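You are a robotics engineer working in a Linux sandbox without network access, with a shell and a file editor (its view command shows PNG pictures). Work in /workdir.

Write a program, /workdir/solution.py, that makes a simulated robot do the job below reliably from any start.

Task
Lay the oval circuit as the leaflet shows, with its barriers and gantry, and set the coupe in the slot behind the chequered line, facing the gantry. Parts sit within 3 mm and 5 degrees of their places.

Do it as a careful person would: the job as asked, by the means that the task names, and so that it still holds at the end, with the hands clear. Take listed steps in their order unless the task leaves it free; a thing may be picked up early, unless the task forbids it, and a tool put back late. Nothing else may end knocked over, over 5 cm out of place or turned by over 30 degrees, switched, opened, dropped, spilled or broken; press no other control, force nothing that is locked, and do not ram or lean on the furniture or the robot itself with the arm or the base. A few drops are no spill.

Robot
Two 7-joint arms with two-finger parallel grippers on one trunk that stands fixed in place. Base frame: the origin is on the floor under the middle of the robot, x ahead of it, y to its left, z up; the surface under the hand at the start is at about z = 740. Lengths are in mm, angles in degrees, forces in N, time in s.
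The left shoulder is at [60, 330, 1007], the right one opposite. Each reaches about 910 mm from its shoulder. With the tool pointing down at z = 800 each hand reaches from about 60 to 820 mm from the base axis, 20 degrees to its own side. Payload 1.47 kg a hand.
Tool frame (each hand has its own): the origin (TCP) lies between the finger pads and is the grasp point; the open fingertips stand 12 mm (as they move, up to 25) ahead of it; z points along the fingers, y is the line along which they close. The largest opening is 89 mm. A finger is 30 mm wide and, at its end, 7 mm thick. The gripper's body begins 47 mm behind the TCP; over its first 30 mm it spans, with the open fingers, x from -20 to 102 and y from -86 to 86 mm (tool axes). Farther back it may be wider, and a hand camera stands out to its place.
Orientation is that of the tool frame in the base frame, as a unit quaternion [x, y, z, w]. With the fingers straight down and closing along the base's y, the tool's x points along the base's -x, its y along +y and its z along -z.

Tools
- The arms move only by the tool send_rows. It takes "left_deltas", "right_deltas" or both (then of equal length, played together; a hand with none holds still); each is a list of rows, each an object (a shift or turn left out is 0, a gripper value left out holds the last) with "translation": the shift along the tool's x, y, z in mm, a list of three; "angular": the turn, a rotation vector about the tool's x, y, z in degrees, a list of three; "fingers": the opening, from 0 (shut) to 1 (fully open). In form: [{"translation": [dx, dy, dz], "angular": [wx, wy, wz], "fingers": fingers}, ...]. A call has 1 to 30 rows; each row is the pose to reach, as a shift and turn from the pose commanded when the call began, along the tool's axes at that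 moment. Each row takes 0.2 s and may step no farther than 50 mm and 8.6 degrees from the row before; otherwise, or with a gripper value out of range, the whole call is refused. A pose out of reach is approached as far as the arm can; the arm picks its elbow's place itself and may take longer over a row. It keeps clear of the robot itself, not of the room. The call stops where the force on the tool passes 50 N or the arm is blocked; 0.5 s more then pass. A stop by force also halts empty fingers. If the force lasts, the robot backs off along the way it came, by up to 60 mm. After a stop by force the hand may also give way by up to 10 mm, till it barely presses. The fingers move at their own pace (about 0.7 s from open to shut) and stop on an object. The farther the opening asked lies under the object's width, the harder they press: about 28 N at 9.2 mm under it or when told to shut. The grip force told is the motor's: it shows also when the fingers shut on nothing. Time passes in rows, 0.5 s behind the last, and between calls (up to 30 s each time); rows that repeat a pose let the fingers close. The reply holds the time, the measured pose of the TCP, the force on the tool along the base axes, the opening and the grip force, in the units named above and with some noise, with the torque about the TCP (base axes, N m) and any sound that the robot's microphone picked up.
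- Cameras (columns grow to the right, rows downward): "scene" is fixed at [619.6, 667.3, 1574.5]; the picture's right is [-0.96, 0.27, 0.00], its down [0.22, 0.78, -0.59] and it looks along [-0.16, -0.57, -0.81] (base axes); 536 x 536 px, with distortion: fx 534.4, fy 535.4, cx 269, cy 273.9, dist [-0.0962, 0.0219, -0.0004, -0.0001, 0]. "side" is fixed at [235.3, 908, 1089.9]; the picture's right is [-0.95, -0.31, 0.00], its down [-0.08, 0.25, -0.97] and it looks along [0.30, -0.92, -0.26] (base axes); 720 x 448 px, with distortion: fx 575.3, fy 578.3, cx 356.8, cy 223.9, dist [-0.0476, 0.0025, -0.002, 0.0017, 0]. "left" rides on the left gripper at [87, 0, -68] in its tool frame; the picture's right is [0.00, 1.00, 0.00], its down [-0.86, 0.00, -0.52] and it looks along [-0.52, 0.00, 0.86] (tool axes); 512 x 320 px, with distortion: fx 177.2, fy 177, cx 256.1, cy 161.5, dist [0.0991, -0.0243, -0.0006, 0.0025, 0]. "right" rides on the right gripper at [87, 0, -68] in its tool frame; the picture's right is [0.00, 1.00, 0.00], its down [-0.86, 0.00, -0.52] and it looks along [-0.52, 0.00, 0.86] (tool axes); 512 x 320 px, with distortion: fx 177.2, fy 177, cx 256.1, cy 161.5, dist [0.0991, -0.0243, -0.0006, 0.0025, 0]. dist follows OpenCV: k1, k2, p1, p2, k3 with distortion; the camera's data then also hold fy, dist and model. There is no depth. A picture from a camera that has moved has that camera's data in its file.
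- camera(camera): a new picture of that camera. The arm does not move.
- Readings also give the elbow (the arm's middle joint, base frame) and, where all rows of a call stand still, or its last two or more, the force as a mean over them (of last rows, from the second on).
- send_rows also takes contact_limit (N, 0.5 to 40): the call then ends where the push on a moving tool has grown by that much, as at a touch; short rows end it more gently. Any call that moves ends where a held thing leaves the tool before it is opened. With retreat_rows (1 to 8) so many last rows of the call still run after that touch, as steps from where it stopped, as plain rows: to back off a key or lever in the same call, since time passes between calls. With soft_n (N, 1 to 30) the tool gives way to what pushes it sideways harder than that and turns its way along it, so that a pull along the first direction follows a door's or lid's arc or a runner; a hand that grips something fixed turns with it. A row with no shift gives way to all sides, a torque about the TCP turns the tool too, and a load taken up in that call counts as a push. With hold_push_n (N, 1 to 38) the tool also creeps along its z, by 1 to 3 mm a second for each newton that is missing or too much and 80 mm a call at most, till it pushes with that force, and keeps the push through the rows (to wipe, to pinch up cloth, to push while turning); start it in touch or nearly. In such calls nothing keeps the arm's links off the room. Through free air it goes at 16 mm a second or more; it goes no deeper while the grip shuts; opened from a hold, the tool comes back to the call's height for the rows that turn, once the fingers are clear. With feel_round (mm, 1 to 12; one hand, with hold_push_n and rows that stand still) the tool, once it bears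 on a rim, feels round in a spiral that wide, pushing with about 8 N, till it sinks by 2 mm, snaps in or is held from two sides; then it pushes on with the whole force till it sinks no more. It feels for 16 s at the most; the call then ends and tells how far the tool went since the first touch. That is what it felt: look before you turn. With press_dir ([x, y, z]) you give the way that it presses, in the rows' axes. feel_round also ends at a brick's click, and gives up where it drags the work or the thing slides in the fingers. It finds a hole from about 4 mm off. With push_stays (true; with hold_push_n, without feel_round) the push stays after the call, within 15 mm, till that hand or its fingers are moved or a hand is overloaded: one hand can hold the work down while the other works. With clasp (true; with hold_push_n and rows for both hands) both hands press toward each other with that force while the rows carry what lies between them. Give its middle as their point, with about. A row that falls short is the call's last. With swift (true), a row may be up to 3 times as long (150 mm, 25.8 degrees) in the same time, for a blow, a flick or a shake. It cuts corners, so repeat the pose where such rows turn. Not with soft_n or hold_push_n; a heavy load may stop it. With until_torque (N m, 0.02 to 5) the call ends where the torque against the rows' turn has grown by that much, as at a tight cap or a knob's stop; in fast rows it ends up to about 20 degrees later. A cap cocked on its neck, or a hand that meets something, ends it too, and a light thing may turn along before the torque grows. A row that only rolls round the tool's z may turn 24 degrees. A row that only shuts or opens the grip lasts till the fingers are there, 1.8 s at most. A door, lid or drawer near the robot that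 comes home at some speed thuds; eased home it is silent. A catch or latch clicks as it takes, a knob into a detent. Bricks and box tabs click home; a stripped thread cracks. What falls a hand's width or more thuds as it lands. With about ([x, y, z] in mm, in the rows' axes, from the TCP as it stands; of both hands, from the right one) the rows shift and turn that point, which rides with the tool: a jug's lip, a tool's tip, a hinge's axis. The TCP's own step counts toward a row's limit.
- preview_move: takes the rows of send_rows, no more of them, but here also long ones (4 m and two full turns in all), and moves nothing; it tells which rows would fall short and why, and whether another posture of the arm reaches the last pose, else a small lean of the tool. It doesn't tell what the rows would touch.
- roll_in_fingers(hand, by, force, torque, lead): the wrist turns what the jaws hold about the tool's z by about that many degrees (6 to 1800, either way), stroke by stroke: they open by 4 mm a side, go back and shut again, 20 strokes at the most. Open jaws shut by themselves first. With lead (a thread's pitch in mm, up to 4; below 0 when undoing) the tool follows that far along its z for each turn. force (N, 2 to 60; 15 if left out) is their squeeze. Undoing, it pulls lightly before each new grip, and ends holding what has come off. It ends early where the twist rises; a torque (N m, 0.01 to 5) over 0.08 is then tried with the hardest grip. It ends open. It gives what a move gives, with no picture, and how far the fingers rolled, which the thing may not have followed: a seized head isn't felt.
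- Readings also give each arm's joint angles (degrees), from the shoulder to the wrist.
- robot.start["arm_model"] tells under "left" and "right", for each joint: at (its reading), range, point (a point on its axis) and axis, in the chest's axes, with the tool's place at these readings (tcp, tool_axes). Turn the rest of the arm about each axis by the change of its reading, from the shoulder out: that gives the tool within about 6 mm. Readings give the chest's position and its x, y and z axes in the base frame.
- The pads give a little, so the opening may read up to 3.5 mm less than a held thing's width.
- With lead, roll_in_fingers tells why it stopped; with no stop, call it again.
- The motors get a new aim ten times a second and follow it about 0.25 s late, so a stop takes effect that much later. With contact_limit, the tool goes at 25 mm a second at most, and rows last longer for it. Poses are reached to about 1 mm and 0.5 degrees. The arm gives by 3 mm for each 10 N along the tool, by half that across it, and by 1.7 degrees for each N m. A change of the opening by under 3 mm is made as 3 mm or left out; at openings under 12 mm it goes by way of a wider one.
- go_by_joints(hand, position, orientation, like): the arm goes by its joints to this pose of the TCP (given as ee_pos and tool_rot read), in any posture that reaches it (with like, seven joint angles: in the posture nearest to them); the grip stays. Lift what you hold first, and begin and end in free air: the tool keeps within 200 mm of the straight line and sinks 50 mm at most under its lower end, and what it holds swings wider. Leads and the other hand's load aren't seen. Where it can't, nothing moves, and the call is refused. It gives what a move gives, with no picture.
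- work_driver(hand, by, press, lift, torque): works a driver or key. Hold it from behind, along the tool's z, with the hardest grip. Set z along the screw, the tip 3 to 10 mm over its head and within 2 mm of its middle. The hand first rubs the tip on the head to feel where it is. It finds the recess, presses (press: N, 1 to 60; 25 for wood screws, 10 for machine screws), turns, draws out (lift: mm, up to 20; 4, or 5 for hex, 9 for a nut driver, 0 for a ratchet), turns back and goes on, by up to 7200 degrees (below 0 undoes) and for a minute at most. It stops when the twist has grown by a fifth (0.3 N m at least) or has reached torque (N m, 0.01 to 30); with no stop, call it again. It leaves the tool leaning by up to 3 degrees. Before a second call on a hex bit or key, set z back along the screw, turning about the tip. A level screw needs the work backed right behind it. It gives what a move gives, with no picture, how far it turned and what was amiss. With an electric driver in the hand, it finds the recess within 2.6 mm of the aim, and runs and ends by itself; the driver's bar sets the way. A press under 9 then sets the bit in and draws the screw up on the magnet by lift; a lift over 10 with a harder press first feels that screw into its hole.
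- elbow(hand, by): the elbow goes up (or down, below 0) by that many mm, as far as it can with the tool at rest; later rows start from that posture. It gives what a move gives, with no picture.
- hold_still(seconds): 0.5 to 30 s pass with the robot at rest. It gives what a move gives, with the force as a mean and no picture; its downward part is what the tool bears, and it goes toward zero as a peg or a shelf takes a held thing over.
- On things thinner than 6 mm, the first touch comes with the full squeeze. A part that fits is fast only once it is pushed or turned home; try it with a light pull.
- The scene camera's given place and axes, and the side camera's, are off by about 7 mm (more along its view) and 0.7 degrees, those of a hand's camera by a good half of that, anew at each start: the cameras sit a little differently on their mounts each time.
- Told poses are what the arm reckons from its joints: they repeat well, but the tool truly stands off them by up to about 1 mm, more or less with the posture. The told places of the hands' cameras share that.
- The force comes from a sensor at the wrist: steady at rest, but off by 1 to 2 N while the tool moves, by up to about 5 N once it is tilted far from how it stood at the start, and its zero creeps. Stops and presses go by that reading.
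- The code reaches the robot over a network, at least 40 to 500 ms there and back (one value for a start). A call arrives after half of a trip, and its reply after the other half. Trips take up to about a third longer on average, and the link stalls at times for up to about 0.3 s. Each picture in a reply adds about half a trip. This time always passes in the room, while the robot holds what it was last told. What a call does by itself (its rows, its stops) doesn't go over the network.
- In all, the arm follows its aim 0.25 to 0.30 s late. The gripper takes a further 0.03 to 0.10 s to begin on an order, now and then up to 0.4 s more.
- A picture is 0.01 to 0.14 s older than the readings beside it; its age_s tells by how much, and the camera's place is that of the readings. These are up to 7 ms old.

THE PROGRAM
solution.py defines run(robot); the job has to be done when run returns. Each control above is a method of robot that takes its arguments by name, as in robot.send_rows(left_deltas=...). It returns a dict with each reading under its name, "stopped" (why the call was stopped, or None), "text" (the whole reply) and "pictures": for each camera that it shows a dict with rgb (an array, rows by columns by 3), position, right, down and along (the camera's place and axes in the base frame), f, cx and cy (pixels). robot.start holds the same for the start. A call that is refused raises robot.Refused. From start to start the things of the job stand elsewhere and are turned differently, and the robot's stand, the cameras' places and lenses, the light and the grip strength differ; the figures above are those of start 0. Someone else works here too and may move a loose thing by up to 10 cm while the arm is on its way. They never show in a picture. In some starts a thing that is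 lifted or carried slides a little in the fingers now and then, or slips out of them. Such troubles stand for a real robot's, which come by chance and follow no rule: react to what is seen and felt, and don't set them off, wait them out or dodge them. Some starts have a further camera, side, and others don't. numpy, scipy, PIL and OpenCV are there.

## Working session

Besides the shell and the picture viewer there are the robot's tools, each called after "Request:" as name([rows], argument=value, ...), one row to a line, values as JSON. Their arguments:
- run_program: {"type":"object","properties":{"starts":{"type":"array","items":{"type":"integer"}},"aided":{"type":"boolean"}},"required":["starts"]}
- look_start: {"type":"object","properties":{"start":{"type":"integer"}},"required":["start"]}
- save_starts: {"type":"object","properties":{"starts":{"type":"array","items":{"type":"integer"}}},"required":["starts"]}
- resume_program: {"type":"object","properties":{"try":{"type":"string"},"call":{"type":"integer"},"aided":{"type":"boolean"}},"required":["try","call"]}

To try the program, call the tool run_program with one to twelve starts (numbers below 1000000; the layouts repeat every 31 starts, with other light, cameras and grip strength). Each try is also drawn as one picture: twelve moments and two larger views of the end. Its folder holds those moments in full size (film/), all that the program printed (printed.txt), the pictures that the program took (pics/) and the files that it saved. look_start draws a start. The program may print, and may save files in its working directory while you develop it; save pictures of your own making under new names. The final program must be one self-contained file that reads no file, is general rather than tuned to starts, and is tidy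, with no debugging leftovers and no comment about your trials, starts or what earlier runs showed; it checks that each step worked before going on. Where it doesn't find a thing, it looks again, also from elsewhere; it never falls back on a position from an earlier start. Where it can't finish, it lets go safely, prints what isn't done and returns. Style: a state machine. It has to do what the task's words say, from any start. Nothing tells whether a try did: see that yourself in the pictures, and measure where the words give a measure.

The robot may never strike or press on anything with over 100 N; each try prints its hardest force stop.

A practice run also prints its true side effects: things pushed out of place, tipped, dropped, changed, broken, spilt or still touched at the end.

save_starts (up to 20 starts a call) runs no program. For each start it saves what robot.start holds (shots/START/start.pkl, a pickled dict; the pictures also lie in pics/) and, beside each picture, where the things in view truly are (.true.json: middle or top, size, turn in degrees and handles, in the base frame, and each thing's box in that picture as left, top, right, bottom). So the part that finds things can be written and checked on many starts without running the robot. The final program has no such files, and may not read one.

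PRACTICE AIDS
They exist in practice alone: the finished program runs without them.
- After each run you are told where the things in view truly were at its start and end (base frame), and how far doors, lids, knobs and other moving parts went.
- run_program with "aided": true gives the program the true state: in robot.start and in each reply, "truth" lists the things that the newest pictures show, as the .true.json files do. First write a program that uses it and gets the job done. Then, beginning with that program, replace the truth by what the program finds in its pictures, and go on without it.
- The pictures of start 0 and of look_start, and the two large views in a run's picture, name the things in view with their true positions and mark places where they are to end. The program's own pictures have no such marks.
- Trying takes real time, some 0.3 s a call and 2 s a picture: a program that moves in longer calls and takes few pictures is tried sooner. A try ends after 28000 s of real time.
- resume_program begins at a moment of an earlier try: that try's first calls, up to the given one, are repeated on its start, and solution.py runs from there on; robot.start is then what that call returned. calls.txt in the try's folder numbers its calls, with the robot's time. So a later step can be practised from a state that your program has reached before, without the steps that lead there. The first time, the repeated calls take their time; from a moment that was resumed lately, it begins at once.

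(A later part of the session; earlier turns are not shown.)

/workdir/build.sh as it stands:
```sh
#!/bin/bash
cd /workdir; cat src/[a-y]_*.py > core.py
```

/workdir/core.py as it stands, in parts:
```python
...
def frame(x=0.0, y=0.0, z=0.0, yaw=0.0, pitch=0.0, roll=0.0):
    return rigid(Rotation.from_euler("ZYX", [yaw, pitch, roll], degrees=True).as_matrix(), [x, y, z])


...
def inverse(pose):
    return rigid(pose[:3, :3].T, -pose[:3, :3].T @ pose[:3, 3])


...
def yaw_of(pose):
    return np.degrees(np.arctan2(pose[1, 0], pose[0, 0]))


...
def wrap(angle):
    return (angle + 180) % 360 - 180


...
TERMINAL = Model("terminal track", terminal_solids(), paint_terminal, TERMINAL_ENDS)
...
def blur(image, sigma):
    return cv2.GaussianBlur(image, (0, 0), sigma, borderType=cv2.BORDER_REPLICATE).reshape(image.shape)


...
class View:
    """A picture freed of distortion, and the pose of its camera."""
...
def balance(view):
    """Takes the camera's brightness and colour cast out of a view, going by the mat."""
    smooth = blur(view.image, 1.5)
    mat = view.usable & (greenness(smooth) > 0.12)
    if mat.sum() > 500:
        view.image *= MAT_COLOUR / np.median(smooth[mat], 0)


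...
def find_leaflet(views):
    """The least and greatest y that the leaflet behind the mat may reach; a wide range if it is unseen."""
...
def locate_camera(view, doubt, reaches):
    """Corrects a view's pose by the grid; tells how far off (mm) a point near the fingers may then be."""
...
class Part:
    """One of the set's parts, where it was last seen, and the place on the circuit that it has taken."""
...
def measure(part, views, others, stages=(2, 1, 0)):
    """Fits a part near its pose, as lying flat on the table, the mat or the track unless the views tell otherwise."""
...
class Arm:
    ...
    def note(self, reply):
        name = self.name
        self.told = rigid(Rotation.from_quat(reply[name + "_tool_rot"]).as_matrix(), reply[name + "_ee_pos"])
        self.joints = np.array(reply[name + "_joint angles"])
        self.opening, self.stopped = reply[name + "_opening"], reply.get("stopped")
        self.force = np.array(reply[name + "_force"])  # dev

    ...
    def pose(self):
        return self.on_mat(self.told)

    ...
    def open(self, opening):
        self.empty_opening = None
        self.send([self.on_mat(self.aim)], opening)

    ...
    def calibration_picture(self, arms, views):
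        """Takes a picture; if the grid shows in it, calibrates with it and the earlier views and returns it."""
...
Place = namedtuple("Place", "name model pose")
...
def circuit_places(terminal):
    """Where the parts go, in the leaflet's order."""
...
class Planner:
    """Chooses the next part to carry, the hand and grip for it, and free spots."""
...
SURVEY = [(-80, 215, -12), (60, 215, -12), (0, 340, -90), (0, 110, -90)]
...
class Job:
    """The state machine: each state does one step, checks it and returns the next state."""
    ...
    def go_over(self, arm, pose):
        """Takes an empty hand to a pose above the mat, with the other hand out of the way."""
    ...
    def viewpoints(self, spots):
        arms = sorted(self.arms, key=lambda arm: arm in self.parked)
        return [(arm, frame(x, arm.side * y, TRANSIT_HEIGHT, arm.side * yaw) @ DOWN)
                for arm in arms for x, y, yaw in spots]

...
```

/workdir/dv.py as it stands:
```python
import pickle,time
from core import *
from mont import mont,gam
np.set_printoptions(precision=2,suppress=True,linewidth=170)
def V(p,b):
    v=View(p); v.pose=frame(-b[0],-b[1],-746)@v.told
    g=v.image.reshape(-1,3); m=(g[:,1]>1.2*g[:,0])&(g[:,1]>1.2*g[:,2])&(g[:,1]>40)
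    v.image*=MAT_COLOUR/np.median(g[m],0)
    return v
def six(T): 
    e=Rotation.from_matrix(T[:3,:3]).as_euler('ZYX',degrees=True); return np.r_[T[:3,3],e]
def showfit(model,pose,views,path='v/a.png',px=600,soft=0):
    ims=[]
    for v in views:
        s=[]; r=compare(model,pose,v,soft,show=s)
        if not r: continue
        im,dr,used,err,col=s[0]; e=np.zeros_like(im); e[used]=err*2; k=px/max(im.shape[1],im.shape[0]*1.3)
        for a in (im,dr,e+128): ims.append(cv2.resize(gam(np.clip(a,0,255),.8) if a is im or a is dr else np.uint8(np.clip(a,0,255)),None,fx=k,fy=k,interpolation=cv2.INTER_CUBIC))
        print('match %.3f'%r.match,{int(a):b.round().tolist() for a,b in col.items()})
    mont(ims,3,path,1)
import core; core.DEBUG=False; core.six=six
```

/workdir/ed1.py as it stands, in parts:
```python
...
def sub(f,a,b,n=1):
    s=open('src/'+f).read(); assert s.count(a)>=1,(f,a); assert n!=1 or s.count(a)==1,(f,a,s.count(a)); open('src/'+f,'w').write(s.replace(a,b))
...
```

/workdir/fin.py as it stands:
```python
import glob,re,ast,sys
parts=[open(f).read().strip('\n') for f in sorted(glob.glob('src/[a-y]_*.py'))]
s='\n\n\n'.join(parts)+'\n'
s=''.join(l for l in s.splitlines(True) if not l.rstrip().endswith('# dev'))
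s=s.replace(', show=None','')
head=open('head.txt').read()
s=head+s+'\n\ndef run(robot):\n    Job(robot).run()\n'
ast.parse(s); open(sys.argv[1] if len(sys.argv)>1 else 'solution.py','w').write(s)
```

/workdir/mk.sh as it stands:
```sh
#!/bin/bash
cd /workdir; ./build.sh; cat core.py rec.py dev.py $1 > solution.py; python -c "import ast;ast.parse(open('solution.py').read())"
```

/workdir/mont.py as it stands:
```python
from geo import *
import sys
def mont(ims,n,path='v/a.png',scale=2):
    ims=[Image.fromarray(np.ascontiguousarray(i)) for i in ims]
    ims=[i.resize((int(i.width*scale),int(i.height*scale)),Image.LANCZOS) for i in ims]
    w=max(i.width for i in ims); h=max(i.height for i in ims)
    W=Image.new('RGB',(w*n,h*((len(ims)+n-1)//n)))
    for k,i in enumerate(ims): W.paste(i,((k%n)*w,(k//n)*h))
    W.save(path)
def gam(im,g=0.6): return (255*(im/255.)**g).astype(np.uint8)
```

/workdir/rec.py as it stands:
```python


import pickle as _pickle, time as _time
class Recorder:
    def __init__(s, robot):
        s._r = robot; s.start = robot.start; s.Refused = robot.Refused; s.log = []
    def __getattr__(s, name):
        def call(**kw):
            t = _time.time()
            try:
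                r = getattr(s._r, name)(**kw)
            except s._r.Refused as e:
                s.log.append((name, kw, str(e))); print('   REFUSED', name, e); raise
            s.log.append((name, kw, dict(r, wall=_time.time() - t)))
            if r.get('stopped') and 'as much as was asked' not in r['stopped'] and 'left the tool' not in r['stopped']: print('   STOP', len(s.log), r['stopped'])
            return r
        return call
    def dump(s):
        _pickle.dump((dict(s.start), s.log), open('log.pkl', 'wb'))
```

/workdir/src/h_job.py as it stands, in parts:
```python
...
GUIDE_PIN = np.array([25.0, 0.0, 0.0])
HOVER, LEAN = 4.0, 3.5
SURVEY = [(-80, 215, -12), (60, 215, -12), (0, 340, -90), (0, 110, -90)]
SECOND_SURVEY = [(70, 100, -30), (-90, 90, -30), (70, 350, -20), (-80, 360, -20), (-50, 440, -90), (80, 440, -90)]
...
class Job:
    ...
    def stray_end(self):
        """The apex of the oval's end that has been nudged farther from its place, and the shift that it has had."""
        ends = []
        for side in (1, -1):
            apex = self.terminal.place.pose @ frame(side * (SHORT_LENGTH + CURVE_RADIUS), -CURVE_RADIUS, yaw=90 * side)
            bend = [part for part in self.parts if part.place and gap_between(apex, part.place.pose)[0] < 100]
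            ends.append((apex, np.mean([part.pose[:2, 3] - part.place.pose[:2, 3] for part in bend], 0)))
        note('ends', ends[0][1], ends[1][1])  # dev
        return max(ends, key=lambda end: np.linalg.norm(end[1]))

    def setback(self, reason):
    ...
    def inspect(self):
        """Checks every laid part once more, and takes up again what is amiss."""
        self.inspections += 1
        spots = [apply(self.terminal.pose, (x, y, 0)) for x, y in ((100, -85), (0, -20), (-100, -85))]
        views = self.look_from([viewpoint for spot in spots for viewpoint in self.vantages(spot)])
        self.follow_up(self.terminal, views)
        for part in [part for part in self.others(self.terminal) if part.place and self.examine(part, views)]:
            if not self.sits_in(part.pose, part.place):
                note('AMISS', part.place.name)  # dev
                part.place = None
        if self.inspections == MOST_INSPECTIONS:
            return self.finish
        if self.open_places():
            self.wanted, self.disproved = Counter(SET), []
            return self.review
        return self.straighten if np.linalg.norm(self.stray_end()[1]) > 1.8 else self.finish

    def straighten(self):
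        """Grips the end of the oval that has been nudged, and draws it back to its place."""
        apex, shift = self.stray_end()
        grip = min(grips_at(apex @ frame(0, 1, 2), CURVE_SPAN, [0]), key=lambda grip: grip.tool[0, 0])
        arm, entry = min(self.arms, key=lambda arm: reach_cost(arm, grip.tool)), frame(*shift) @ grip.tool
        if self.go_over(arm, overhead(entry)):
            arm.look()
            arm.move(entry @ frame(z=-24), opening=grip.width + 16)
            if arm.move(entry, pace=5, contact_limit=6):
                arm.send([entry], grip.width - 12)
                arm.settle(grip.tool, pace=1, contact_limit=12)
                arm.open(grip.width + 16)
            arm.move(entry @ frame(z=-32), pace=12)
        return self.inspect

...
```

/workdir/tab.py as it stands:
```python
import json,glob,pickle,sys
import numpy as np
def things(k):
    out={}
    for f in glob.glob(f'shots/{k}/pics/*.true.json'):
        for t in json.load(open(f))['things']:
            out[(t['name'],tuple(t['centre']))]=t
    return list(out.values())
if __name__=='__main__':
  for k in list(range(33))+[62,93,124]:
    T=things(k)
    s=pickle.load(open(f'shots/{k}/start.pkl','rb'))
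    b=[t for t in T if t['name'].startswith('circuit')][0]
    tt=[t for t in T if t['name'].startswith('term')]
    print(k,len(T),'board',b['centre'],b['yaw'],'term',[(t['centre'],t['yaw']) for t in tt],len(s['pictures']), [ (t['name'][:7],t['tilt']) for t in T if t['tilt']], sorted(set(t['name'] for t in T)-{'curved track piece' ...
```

```bash
cd /workdir; cat off.py | head -40; ls runs/029_start250/pics | head -30 | tr '\n' ' '; ls runs/029_start250/pics | tail -16 | tr '\n' ' '; nproc
```

```text
import pickle,sys,glob,time
from dv import *
from tab import things
KIND={'curved track piece':(CURVE,frame(-1.2,-9.5)),'short track piece':(SHORT,frame()),'crash barrier':(BARRIER,frame(0,-7.7)),'start gantry':(GANTRY,frame()),'racing coupe':(COUPE,frame()),'terminal track':(TERMINAL,frame(0,-16.8))}
def truth_parts(T,board=None):
    b=board or [t for t in T if t['name']=='circuit work board'][0]['centre']
    out=[]
    for t in T:
        if t['name'] in KIND:
            m,o=KIND[t['name']]
            out.append((m,frame(t['centre'][0]-b[0],t['centre'][1]-b[1],t['foot_top_z'][0]-746 if not t['tilt'] else 0,t['yaw'])@o,t['tilt']))
    return out,b
class Replay:
    class Refused(Exception): pass
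    def __init__(s,f):
        s.start,s.log=pickle.load(open(f,'rb'))
def replay_survey(f):
    R=Replay(f)
    arms=[Arm(R,n) for n in('left','right')]
    mat=find_mat([View(p) for p in R.start['pictures'].values()], NOMINAL_MAT, 240, range(-12, 13, 3))
    for a in arms:a.mat=mat
    views=[]
    for name,kw,r in R.log:
        if not isinstance(r,dict): continue
        if name=='camera':
            a=arms[kw['camera']=='right']; R.camera=lambda camera:r
            v=a.picture()
            if not views:
                shift=find_mat([v],np.eye(4),45,[0]); v.pose=inverse(shift)@v.pose
            v.doubt=locate_camera(v,(8.0,1.5),(14,8,4,2,1.5,1.5))
            views.append(v); calibrate(arms,views)
            for a in arms: a.calibrated=False
        else:
            for a in arms:
                if a.name+'_ee_pos' in r: a.note(r)
    return arms,views
if __name__=='__main__':
  out={}
  for f in sorted(glob.glob('runs/008_start*/log.pkl')):
    k=int(f.split('start')[1].split('/')[0]); t=time.time()
000_left.json 000_left.png 000_right.json 000_right.png 000_scene.json 000_scene.png 000_side.json 000_side.png 005_left.json 005_left.png 007_left.json 007_left.png 010_left.json 010_left.png 012_left.json 012_left.png 016_right.json 016_right.png 018_right.json 018_right.png 021_right.json 021_right.png 023_right.json 023_right.png 026_right.json 026_right.png 028_right.json 028_right.png 033_right.json 033_right.png 370_right.json 370_right.png 373_right.json 373_right.png 375_right.json 375_right.png 377_right.json 377_right.png 379_right.json 379_right.png 381_right.json 381_right.png 384_left.json 384_left.png 386_left.json 386_left.png 2
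```

```bash
cd /workdir; cat > z1.py <<'E'
import sys,glob,json,os,pickle
from dv import *
from PIL import Image
def load(f):
    p=json.load(open(f)); p['rgb']=np.array(Image.open(f[:-4]+'png').convert('RGB')); return p
def end_parts(d,board,n=6,skip=0):
    mat=frame(*board,746); fs=sorted(glob.glob(d+'/pics/*.json')); fs=fs[len(fs)-n-skip:len(fs)-skip]; views=[]
    for f in fs:
        v=View(load(f)); v.usable&=blur(v.image,3).max(2)>0; balance(v); v.pose=inverse(mat)@v.told
        if locate_camera(v,(8.0,1.5),(14,8,4,2,1.5,1.5))<3: views.append(v)
    T=frame(75,0,0,-90); places=[Place('terminal',TERMINAL,T)]+circuit_places(T)
    parts=[Part(p.model,p.pose) for p in places]; out=[]
    for pl,pt in zip(places,parts):
        r=measure(pt,views,[o for o in parts if o is not pt]); out.append((pl.name,r.pose[:2,3]-pl.pose[:2,3],wrap(yaw_of(r.pose)-yaw_of(pl.pose)),r.match))
    return out
if __name__=='__main__':
    res={}
    for line in open('e%s.txt'%sys.argv[1][1:]):
        k,bx,by=map(int,line.split(';')[0].split())
        res[k]=o=end_parts('runs/%s_start%d'%(sys.argv[1],k),(bx,by))
        print(k,' '.join('%s(%.1f,%.1f)'%(''.join(w[0] for w in n.split()),*d) for n,d,a,m in o),'max %.1f'%max(np.linalg.norm(d) for n,d,a,m in o),flush=True)
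    pickle.dump(res,open('z%s.pkl'%sys.argv[1],'wb'))
E
(python z1.py 028 > z28.out 2>&1 &) ; python z1.py 029; sleep 5; cat z28.out
```

```text
249 t(0.4,0.6) frc(0.0,0.4) flc(0.9,0.8) nrc(0.2,-0.2) nlc(1.1,1.1) rss(0.3,-0.5) lss(1.0,0.0) frb(0.3,0.8) flb(1.1,0.7) nrb(0.5,-0.4) nlb(0.9,1.0) g(0.8,0.9) c(0.8,0.0) max 1.5
250 t(0.2,0.5) frc(0.6,0.1) flc(-0.8,0.2) nrc(0.8,-0.3) nlc(-1.6,-1.2) rss(0.1,0.4) lss(-0.9,-1.3) frb(0.8,-0.1) flb(-0.9,0.6) nrb(1.1,-0.7) nlb(-1.8,-1.4) g(0.3,0.9) c(0.2,0.3) max 2.3
251 t(0.4,0.0) frc(0.7,0.1) flc(0.8,0.4) nrc(0.7,1.0) nlc(0.9,1.0) rss(0.7,-0.5) lss(0.4,0.4) frb(0.8,0.4) flb(1.1,0.3) nrb(0.9,1.3) nlb(0.7,0.5) g(-0.1,-0.3) c(-0.6,0.0) max 1.6
252 t(0.4,0.0) frc(0.8,0.3) flc(0.5,0.3) nrc(0.3,0.6) nlc(0.4,0.9) rss(0.2,0.4) lss(0.4,0.9) frb(0.7,0.3) flb(1.1,-0.0) nrb(0.7,0.7) nlb(0.8,0.9) g(0.9,0.6) c(-0.1,1.4) max 1.4
253 t(0.3,0.4) frc(0.9,0.4) flc(0.4,0.6) nrc(0.4,0.7) nlc(-0.0,1.0) rss(0.5,0.8) lss(0.3,0.0) frb(1.1,1.0) flb(0.7,0.8) nrb(0.2,0.9) nlb(-0.2,1.5) g(0.2,-0.0) c(-0.1,0.0) max 1.5
254 t(0.3,-0.6) frc(0.4,-0.5) flc(0.3,0.2) nrc(0.6,0.3) nlc(0.2,0.7) rss(0.5,-0.4) lss(-0.1,0.3) frb(0.4,-0.1) flb(0.6,0.1) nrb(0.5,0.5) nlb(-0.1,0.5) g(0.3,-0.9) c(0.6,-1.8) max 1.9
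255 t(0.2,0.1) frc(0.7,0.3) flc(1.2,0.2) nrc(0.8,0.6) nlc(0.3,0.6) rss(0.3,0.4) lss(0.2,1.3) frb(1.2,0.5) flb(1.7,-0.1) nrb(0.5,0.7) nlb(-0.1,0.4) g(0.1,0.6) c(0.4,0.2) max 1.7
256 t(0.2,0.1) frc(0.2,-0.1) flc(0.1,-0.0) nrc(0.4,-1.0) nlc(0.2,-0.5) rss(0.3,-0.8) lss(0.6,-0.4) frb(-0.0,0.0) flb(0.4,0.5) nrb(0.2,-1.5) nlb(0.2,-0.4) g(0.4,0.5) c(0.8,1.1) max 1.5
257 t(0.3,0.1) frc(0.6,0.4) flc(0.7,0.2) nrc(-0.5,1.1) nlc(0.6,0.5) rss(-0.1,1.3) lss(0.5,2.0) frb(0.4,0.6) flb(1.4,-0.0) nrb(-0.5,1.3) nlb(1.2,0.7) g(1.0,0.6) c(0.8,0.4) max 2.1
258 t(0.4,-0.2) frc(-0.1,-0.1) flc(0.9,-0.0) nrc(-0.2,-0.4) nlc(0.5,0.0) rss(-0.2,0.2) lss(0.2,0.8) frb(-0.2,-0.0) flb(1.0,-0.5) nrb(0.2,-0.4) nlb(0.4,-0.1) g(0.6,-0.4) c(0.3,0.1) max 1.1
259 t(0.3,0.3) frc(0.2,-0.2) flc(1.2,0.4) nrc(0.4,0.5) nlc(0.6,1.1) rss(0.6,-0.3) lss(0.3,0.6) frb(0.2,-0.2) flb(1.9,0.3) nrb(0.4,1.0) nlb(0.3,0.9) g(0.8,0.8) c(0.9,0.5) max 1.9
260 t(0.1,0.1) frc(0.5,0.3) flc(0.4,0.2) nrc(-0.1,0.3) nlc(-0.0,-0.2) rss(-0.2,1.6) lss(0.3,0.4) frb(0.7,0.6) flb(0.9,-0.1) nrb(-0.3,0.1) nlb(-0.2,-0.5) g(0.4,0.1) c(0.2,-0.6) max 1.6
237 t(0.3,0.6) frc(0.5,0.8) flc(0.6,0.5) nrc(0.3,0.2) nlc(0.8,0.1) rss(0.1,0.1) lss(0.3,-1.1) frb(0.9,0.9) flb(1.0,0.0) nrb(0.8,-0.1) nlb(1.5,0.3) g(0.6,0.6) c(1.0,1.0) max 1.5
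238 t(0.4,0.1) frc(1.2,0.4) flc(0.5,0.1) nrc(1.4,-1.2) nlc(0.7,-0.9) rss(0.3,-1.2) lss(0.6,-0.4) frb(1.2,0.7) flb(0.7,-0.0) nrb(1.8,-1.6) nlb(1.0,-0.9) g(0.9,0.1) c(0.5,1.0) max 2.4
239 t(0.3,0.3) frc(0.7,0.1) flc(0.4,-0.1) nrc(0.6,-1.2) nlc(-0.1,0.1) rss(-0.1,-1.3) lss(-0.3,-0.7) frb(1.1,0.0) flb(0.3,-0.2) nrb(1.3,-1.3) nlb(-0.1,0.4) g(0.7,-0.0) c(-0.2,0.8) max 1.8
240 t(0.4,0.3) frc(0.9,-0.1) flc(0.5,0.3) nrc(1.0,0.2) nlc(0.9,0.9) rss(0.8,-0.3) lss(0.6,0.6) frb(1.6,-0.0) flb(0.9,-0.1) nrb(1.5,0.1) nlb(1.0,0.6) g(0.7,0.7) c(0.3,0.9) max 1.6
241 t(0.3,0.2) frc(0.7,0.3) flc(0.4,0.3) nrc(0.6,0.4) nlc(0.4,0.7) rss(0.3,1.7) lss(0.0,1.6) frb(0.8,0.5) flb(0.6,0.0) nrb(0.8,0.4) nlb(0.8,1.0) g(0.7,0.0) c(-0.4,0.5) max 1.7
242 t(0.3,0.4) frc(0.9,0.4) flc(0.1,0.8) nrc(0.6,0.1) nlc(0.4,0.6) rss(0.4,-0.5) lss(0.7,0.1) frb(1.4,0.4) flb(0.1,0.6) nrb(0.6,-0.1) nlb(0.3,0.5) g(0.1,0.3) c(-0.1,0.2) max 1.5
243 t(0.2,0.2) frc(-0.2,0.6) flc(0.8,0.3) nrc(-0.2,0.1) nlc(0.7,-0.6) rss(0.3,-0.4) lss(0.9,2.1) frb(0.0,1.1) flb(1.0,0.0) nrb(-0.3,-0.4) nlb(1.2,-0.5) g(0.4,0.1) c(-0.3,-0.1) max 2.2
244 t(0.1,0.5) frc(0.3,0.5) flc(0.7,0.7) nrc(0.4,0.6) nlc(0.8,0.5) rss(1.0,-0.9) lss(0.8,-0.4) frb(0.2,0.5) flb(0.7,0.4) nrb(0.2,0.8) nlb(0.9,0.2) g(-0.2,0.7) c(0.5,0.1) max 1.4
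245 t(0.2,0.1) frc(0.4,0.2) flc(0.2,0.8) nrc(0.5,-0.3) nlc(0.1,0.4) rss(1.1,-0.6) lss(1.1,-1.0) frb(0.5,0.4) flb(0.1,0.5) nrb(0.5,-0.9) nlb(-0.2,0.5) g(0.5,0.7) c(-0.5,-0.3) max 1.5
246 t(0.1,0.1) frc(0.4,-0.1) flc(0.3,0.4) nrc(0.5,0.4) nlc(0.1,0.2) rss(0.1,-0.3) lss(0.6,1.8) frb(0.6,-0.0) flb(0.6,-0.0) nrb(0.7,0.2) nlb(-0.1,-0.3) g(0.2,0.7) c(0.0,1.6) max 1.9
247 t(0.7,0.2) frc(1.1,0.3) flc(0.2,0.4) nrc(0.8,-0.4) nlc(0.4,-0.1) rss(0.1,-0.0) lss(-0.0,-1.8) frb(1.6,0.4) flb(0.2,0.4) nrb(1.1,-0.3) nlb(0.9,0.1) g(0.9,-0.2) c(1.4,0.4) max 1.8
```

```bash
cd /workdir; cat > z2.py <<'E'
import numpy as np,pickle
I={'c':[(44.3,-118.1),(43.1,119.3),(-63.1,-119.3),(-64.3,118.1)],'s':[(-95,-32.5),(-95,32.5)],
'b':[(65.1,-140.1),(65.1,140.1),(-85.1,-140.1),(-85.1,140.1)],'g':[(75,-46)],'r':[(75,12.8)]}
order=[(k,j) for k in 'csbgr' for j in range(len(I[k]))]
T=[];M=[]
for r in ('28','29'):
    z=pickle.load(open('z0%s.pkl'%r,'rb'))
    for line in open('e%s.txt'%r):
        h,*ps=line.strip().split(';'); n,bx,by=map(float,h.split()); d={}
        for k,p in zip('cbcbcbcbssgr',ps):
            q=np.array(list(map(float,p.split()))[:2])-[bx,by]; j=min(range(len(I[k])),key=lambda j:np.linalg.norm(q-I[k][j])); d[k,j]=q-I[k][j]
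        T.append([d[o] for o in order]); M.append([x[1] for x in z[int(n)]])
T=np.array(T);M=np.array(M); np.set_printoptions(precision=2,suppress=True)
print('terminal',M[:,0].mean(0),M[:,0].std(0))
for i,o in enumerate(order): print(o,'true mean',T[:,i].mean(0),'sd',T[:,i].std(0),' meas-true',(M[:,i+1]-T[:,i]).mean(0),(M[:,i+1]-T[:,i]).std(0))
E
python z2.py
```

```text
terminal [0.3  0.19] [0.13 0.25]
('c', 0) true mean [-0.17  0.89] sd [0.44 0.41]  meas-true [ 0.69 -0.68] [0.3  0.26]
('c', 1) true mean [-0.14 -0.26] sd [0.35 0.35]  meas-true [0.65 0.6 ] [0.29 0.28]
('c', 2) true mean [0.93 0.63] sd [0.47 0.69]  meas-true [-0.51 -0.57] [0.21 0.26]
('c', 3) true mean [ 0.63 -0.35] sd [0.69 0.66]  meas-true [-0.26  0.65] [0.28 0.35]
('s', 0) true mean [0.21 0.  ] sd [0.41 0.58]  meas-true [0.1  0.03] [0.24 0.89]
('s', 1) true mean [ 0.21 -0.12] sd [0.5  0.56]  meas-true [0.15 0.46] [0.29 1.02]
('b', 0) true mean [0.28 0.68] sd [0.56 0.49]  meas-true [ 0.41 -0.28] [0.29 0.27]
('b', 1) true mean [ 0.36 -0.02] sd [0.64 0.4 ]  meas-true [0.41 0.22] [0.3  0.28]
('b', 2) true mean [0.77 0.22] sd [0.69 0.83]  meas-true [-0.19 -0.25] [0.31 0.32]
('b', 3) true mean [ 0.52 -0.14] sd [0.7  0.73]  meas-true [-0.08  0.4 ] [0.2  0.28]
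('g', 0) true mean [0.25 0.29] sd [0.43 0.68]  meas-true [0.24 0.02] [0.33 0.35]
('r', 0) true mean [ 0.12 -0.09] sd [0.6  0.68]  meas-true [0.16 0.4 ] [0.3  0.33]
```

```bash
cd /workdir; grep -l "load(\|/workdir" ex*.py; cat ed1.py | head -20; ls runs | grep -v "_start" | head; ls runs | grep -i resum | head
```

```text
ex3.py
import re
def sub(f,a,b,n=1):
    s=open('src/'+f).read(); assert s.count(a)>=1,(f,a); assert n!=1 or s.count(a)==1,(f,a,s.count(a)); open('src/'+f,'w').write(s.replace(a,b))
def between(f,a,b,new):
    s=open('src/'+f).read(); i=s.index(a); j=s.index(b,i) if b else len(s); open('src/'+f,'w').write(s[:i]+new+s[j:])
```

```bash
cd /workdir; head -40 ex3.py; python - <<'E'
from ed1 import *
sub('h_job.py','''"""The apex of the oval's end that has been nudged farther from its place, and the shift that it has had."""''',
 '''"""For the end of the oval that has been nudged more: its parts' greatest and mean shift, and its apex."""''')
sub('h_job.py','''            ends.append((apex, np.mean([part.pose[:2, 3] - part.place.pose[:2, 3] for part in bend], 0)))
        note('ends', ends[0][1], ends[1][1])  # dev
        return max(ends, key=lambda end: np.linalg.norm(end[1]))
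''','''            shifts = np.array([part.pose[:2, 3] - part.place.pose[:2, 3] for part in bend])
            ends.append((np.linalg.norm(shifts, axis=1).max(), shifts.mean(0), apex))
        note('ends', *ends[0][:2], *ends[1][:2])  # dev
        return max(ends, key=lambda end: end[0])
''')
sub('h_job.py','''return self.straighten if np.linalg.norm(self.stray_end()[1]) > 1.8 else self.finish''',
 '''return self.straighten if self.stray_end()[0] > 2.1 else self.finish''')
sub('h_job.py','''apex, shift = self.stray_end()''','''_, shift, apex = self.stray_end()''')
E
grep -n "stray_end" src/h_job.py
```

```text
class DevJob(Job):
    def seat(self):
        arm, part, _, _, _, place = self.plan
        if place and place.name in ('far right curve', 'left short straight', 'far left barrier', 'gantry', 'coupe'):
            for dx, dy in [(1, 0), (-1, 0), (0, 1), (0, -1), (2, 0), (-2, 0), (0, 2), (0, -2), (1.4, 1.4), (-1.4, -1.4)]:
                t = self.target @ frame(dx, dy)
                arm.move(raised(t, HOVER[part.model]) @ inverse(self.hold), pace=8)
                e0 = step_between(self.target, arm.pose @ self.hold)
                arm.move(raised(t, -1.5) @ inverse(self.hold), pace=2, contact_limit=4)
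                e1 = step_between(self.target, arm.pose @ self.hold)
                note('TRY', place.name, (dx, dy), e0[[0, 1, 5]], e1[:3], arm.force, bool(arm.stopped))
                arm.move(raised(arm.on_mat(arm.aim), HOVER[part.model] - e1[2]), pace=4)
                if (dx, dy) in ((0, -1), (0, -2)): self.look_at_load()
            self.align()
        return Job.seat(self)
223:    def stray_end(self):
400:        return self.straighten if self.stray_end()[0] > 2.1 else self.finish
404:        _, shift, apex = self.stray_end()
```

```bash
cd /workdir; cat > mkex10.py <<'E'
import pickle,sys
s=pickle.load(open(sys.argv[1],'rb'))[0]
keep={k:s[k] for k in ('arm_model','chest axes','chest position')}
open('ex10.py','w').write('''
KEEP = %r
class DevJob(Job):
    def __init__(self, robot):
        pics = {}
        for c in ('scene', 'left', 'right'):
            r = robot.camera(camera=c); pics[c] = r['pictures'][c]
        robot.start = dict(r, **KEEP); robot.start['pictures'] = pics
        Job.__init__(self, robot)
    def survey(self):
        views = []
        for arm, pose in self.viewpoints(SURVEY):
            view = self.go_over(arm, pose) and arm.calibration_picture(self.arms, views)
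            if view: views.append(view)
        self.planner = Planner(self.arms, self.parts, find_leaflet(views), self.penalty)
        T = frame(75.2, 0.3, 0, -90)
        self.terminal = Part(TERMINAL, T); self.terminal.place = Place("terminal track", TERMINAL, T)
        self.parts.append(self.terminal); self.places = circuit_places(T)
        for pl in self.places:
            p = Part(pl.model, pl.pose); p.place = pl; self.parts.append(p)
        return self.inspect
''' % keep)
E
python mkex10.py runs/030_start250/log.pkl; ./mk.sh ex10.py; head -c 300 ex10.py
```

```text
KEEP = {'arm_model': {'left': {'at': [63.9, -37.14, -35.95, 124.09, -20.72, 87.49, -145.14], 'range': [[-175.0, 175.0], [-116.0, 118.0], [-175.0, 175.0], [-3.0, 181.0], [-175.0, 175.0], [-95.0, 178.0], [-175.0, 175.0]], 'point': [[60.0, 330.0, 0.0], [60.0, 330.0, 0.0], [-17.8, 488.9, 233.6], [24.7,
```

Request:
resume_program(try="029_start250", call=344, aided=false)

```text
start 250: the program crashed; ended at 600 s after 3 calls; force stops 0; side effects: none; picture: runs/031_start250/film.png
truly, at the start (base frame, mm): curved track piece middle [453.0, -147.0, 755.0], turned 135.0 degrees; crash barrier middle [670.0, -67.0, 754.0], turned 89.0 degrees; curved track piece middle [387.0, 400.0, 755.0], turned 87.0 degrees; crash barrier middle [680.0, 265.0, 754.0], turned -90.0 degrees; curved track piece middle [441.0, 47.0, 755.0], turned -77.0 degrees; crash barrier middle [670.0, -322.0, 754.0], turned 91.0 degrees; curved track piece middle [532.0, 261.0, 755.0], turned 87.0 degrees; crash barrier middle [682.0, 481.0, 754.0], turned 127.0 degrees; short track piece middle [538.0, 422.0, 751.0], turned -19.0 degrees; short track piece middle [596.0, -93.0, 751.0], turned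 174.0 degrees; start gantry middle [615.0, 440.0, 774.0], turned 0.0 degrees; racing coupe middle [602.0, -340.0, 757.0], turned 50.0 degrees; circuit work board middle [540.0, 75.0, 745.0], turned -90.0 degrees; terminal track middle [632.0, 75.0, 758.0], turned -90.0 degrees
truly, at the end (base frame, mm): curved track piece middle [584.0, -42.0, 755.0], turned 45.0 degrees; crash barrier middle [456.0, -65.0, 764.0], turned -45.0 degrees; curved track piece middle [474.0, 191.0, 755.0], turned -135.0 degrees; crash barrier middle [604.0, 215.0, 764.0], turned 136.0 degrees; curved track piece middle [478.0, -44.0, 755.0], turned -45.0 degrees; crash barrier middle [606.0, -65.0, 764.0], turned 45.0 degrees; curved track piece middle [582.0, 194.0, 755.0], turned 136.0 degrees; crash barrier middle [453.0, 213.0, 764.0], turned -135.0 degrees; short track piece middle [444.0, 106.0, 751.0], turned -90.0 degrees; short track piece middle [445.0, 42.0, 751.0], turned -90.0 degrees; start gantry middle [615.0, 30.0, 784.0], turned -90.0 degrees; racing coupe middle [615.0, 88.0, 764.0], turned -90.0 degrees
Traceback (most recent call last):
  File "solution.py", line 2159, in run
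    (DevJob if 'DevJob' in globals() else Job)(robot).run()
    ~~~~~~~~~~~~~~~~~~~~~~~~~~~~~~~~~~~~~~~~~~^^^^^^^
  File "solution.py", line 2173, in __init__
    Job.__init__(self, robot)
    ~~~~~~~~~~~~^^^^^^^^^^^^^
  File "solution.py", line 1547, in __init__
    self.arms = [Arm(robot, "left"), Arm(robot, "right")]
                 ~~~^^^^^^^^^^^^^^^
  File "solution.py", line 958, in __init__
    self.note(robot.start)
    ~~~~~~~~~^^^^^^^^^^^^^
  File "solution.py", line 970, in note
    self.told = rigid(Rotation.from_quat(reply[name + "_tool_rot"]).as_matrix(), reply[name + "_ee_pos"])
                                         ~~~~~^^^^^^^^^^^^^^^^^^^^
KeyError: 'left_tool_rot'
```

```bash
cd /workdir; sed -i 's/robot.start = dict(r, \*\*KEEP)/robot.start = dict(robot.start, **KEEP)/' mkex10.py; python mkex10.py runs/030_start250/log.pkl; ./mk.sh ex10.py
```

```text
(no output)
```

Request:
resume_program(try="029_start250", call=344, aided=false)

```text
start 250: the program ran to its end; ended at 706 s after 57 calls; force stops 0; side effects: none; picture: runs/032_start250/film.png
truly, at the start (base frame, mm): curved track piece middle [453.0, -147.0, 755.0], turned 135.0 degrees; crash barrier middle [670.0, -67.0, 754.0], turned 89.0 degrees; curved track piece middle [387.0, 400.0, 755.0], turned 87.0 degrees; crash barrier middle [680.0, 265.0, 754.0], turned -90.0 degrees; curved track piece middle [441.0, 47.0, 755.0], turned -77.0 degrees; crash barrier middle [670.0, -322.0, 754.0], turned 91.0 degrees; curved track piece middle [532.0, 261.0, 755.0], turned 87.0 degrees; crash barrier middle [682.0, 481.0, 754.0], turned 127.0 degrees; short track piece middle [538.0, 422.0, 751.0], turned -19.0 degrees; short track piece middle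 [596.0, -93.0, 751.0], turned 174.0 degrees; start gantry middle [615.0, 440.0, 774.0], turned 0.0 degrees; racing coupe middle [602.0, -340.0, 757.0], turned 50.0 degrees; circuit work board middle [540.0, 75.0, 745.0], turned -90.0 degrees; terminal track middle [632.0, 75.0, 758.0], turned -90.0 degrees
truly, at the end (base frame, mm): curved track piece middle [584.0, -42.0, 755.0], turned 45.0 degrees; crash barrier middle [456.0, -66.0, 764.0], turned -45.0 degrees; curved track piece middle [475.0, 194.0, 755.0], turned -135.0 degrees; crash barrier middle [605.0, 216.0, 764.0], turned 135.0 degrees; curved track piece middle [478.0, -44.0, 755.0], turned -45.0 degrees; crash barrier middle [606.0, -65.0, 764.0], turned 45.0 degrees; curved track piece middle [582.0, 195.0, 755.0], turned 136.0 degrees; crash barrier middle [454.0, 216.0, 764.0], turned -136.0 degrees; short track piece middle [444.0, 108.0, 751.0], turned -89.0 degrees; short track piece middle [445.0, 42.0, 751.0], turned -89.0 degrees; start gantry middle [615.0, 30.0, 784.0], turned -90.0 degrees; racing coupe middle [615.0, 88.0, 764.0], turned -90.0 degrees
The circuit is laid and the coupe is in its slot.
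```

```bash
cd /workdir; grep -n "ends\|straighten\|inspect\|finish" runs/032_start250/trace.txt; python - <<'E'
import pickle,numpy as np
s,log=pickle.load(open('runs/032_start250/log.pkl','rb'))
for i,(n,kw,r) in enumerate(log):
    if n=='send_rows':
        h='left' if 'left_deltas' in kw else 'right'
        print(i,h,len(kw[h+'_deltas']),r[h+'_ee_pos'],r[h+'_force'],r[h+'_opening'],r['stopped'])
E
```

```text
3:21 inspect
17:    ends 1.39 [0.66 -0.56] 2.61 [-1.52 -0.77]
18:34 straighten
19:    ends 1.39 [0.66 -0.56] 2.61 [-1.52 -0.77]
20:43 inspect
34:    ends 1.38 [0.69 -0.55] 1.35 [-0.51 0.95]
35:56 finish
36 left 3 [528.6, 223.0, 792.9] [0.1, 0.4, -1.0] 73.6 None
37 left 5 [528.6, 222.8, 768.2] [0.0, 0.0, -1.1] 73.6 None
38 left 1 [528.5, 222.4, 768.9] [0.5, -0.9, 0.1] 58.3 None
39 left 2 [529.0, 223.2, 769.1] [-0.1, -1.6, -1.0] 58.3 None
40 left 1 [529.6, 224.2, 768.8] [-1.7, -1.5, -0.4] 58.3 None
41 left 1 [530.9, 224.2, 768.8] [-0.1, 0.0, -1.3] 73.6 None
42 left 3 [528.2, 222.8, 800.1] [-0.4, 0.5, -1.3] 73.6 None
43 left 3 [528.1, 223.6, 881.2] [-0.2, 0.8, -0.8] 73.6 None
```

```bash
cd /workdir; python - <<'E'
from ed1 import *
sub('h_job.py','self.stray_end()[0] > 2.1','self.stray_end()[0] > MOST_STRAY')
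sub('h_job.py','HOVER, LEAN = 4.0, 3.5\n','HOVER, LEAN, MOST_STRAY = 4.0, 3.5, 2.0\n')
E
awk 'length>120 && !/# dev/ {print FILENAME": "FNR}' src/*.py; python fin.py; cp solution.py final_v3.py; diff final_v2.py solution.py
```

```text
1505c1505
< HOVER, LEAN = 4.0, 3.5
---
> HOVER, LEAN, MOST_STRAY = 4.0, 3.5, 2.0
1716c1716
<         """The apex of the oval's end that has been nudged farther from its place, and the shift that it has had."""
---
>         """For the end of the oval that has been nudged more: its parts' greatest and mean shift, and its apex."""
1721,1722c1721,1723
<             ends.append((apex, np.mean([part.pose[:2, 3] - part.place.pose[:2, 3] for part in bend], 0)))
<         return max(ends, key=lambda end: np.linalg.norm(end[1]))
---
>             shifts = np.array([part.pose[:2, 3] - part.place.pose[:2, 3] for part in bend])
>             ends.append((np.linalg.norm(shifts, axis=1).max(), shifts.mean(0), apex))
>         return max(ends, key=lambda end: end[0])
1883c1884
<         return self.straighten if np.linalg.norm(self.stray_end()[1]) > 1.8 else self.finish
---
>         return self.straighten if self.stray_end()[0] > MOST_STRAY else self.finish
1887c1888
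<         apex, shift = self.stray_end()
---
>         _, shift, apex = self.stray_end()
```

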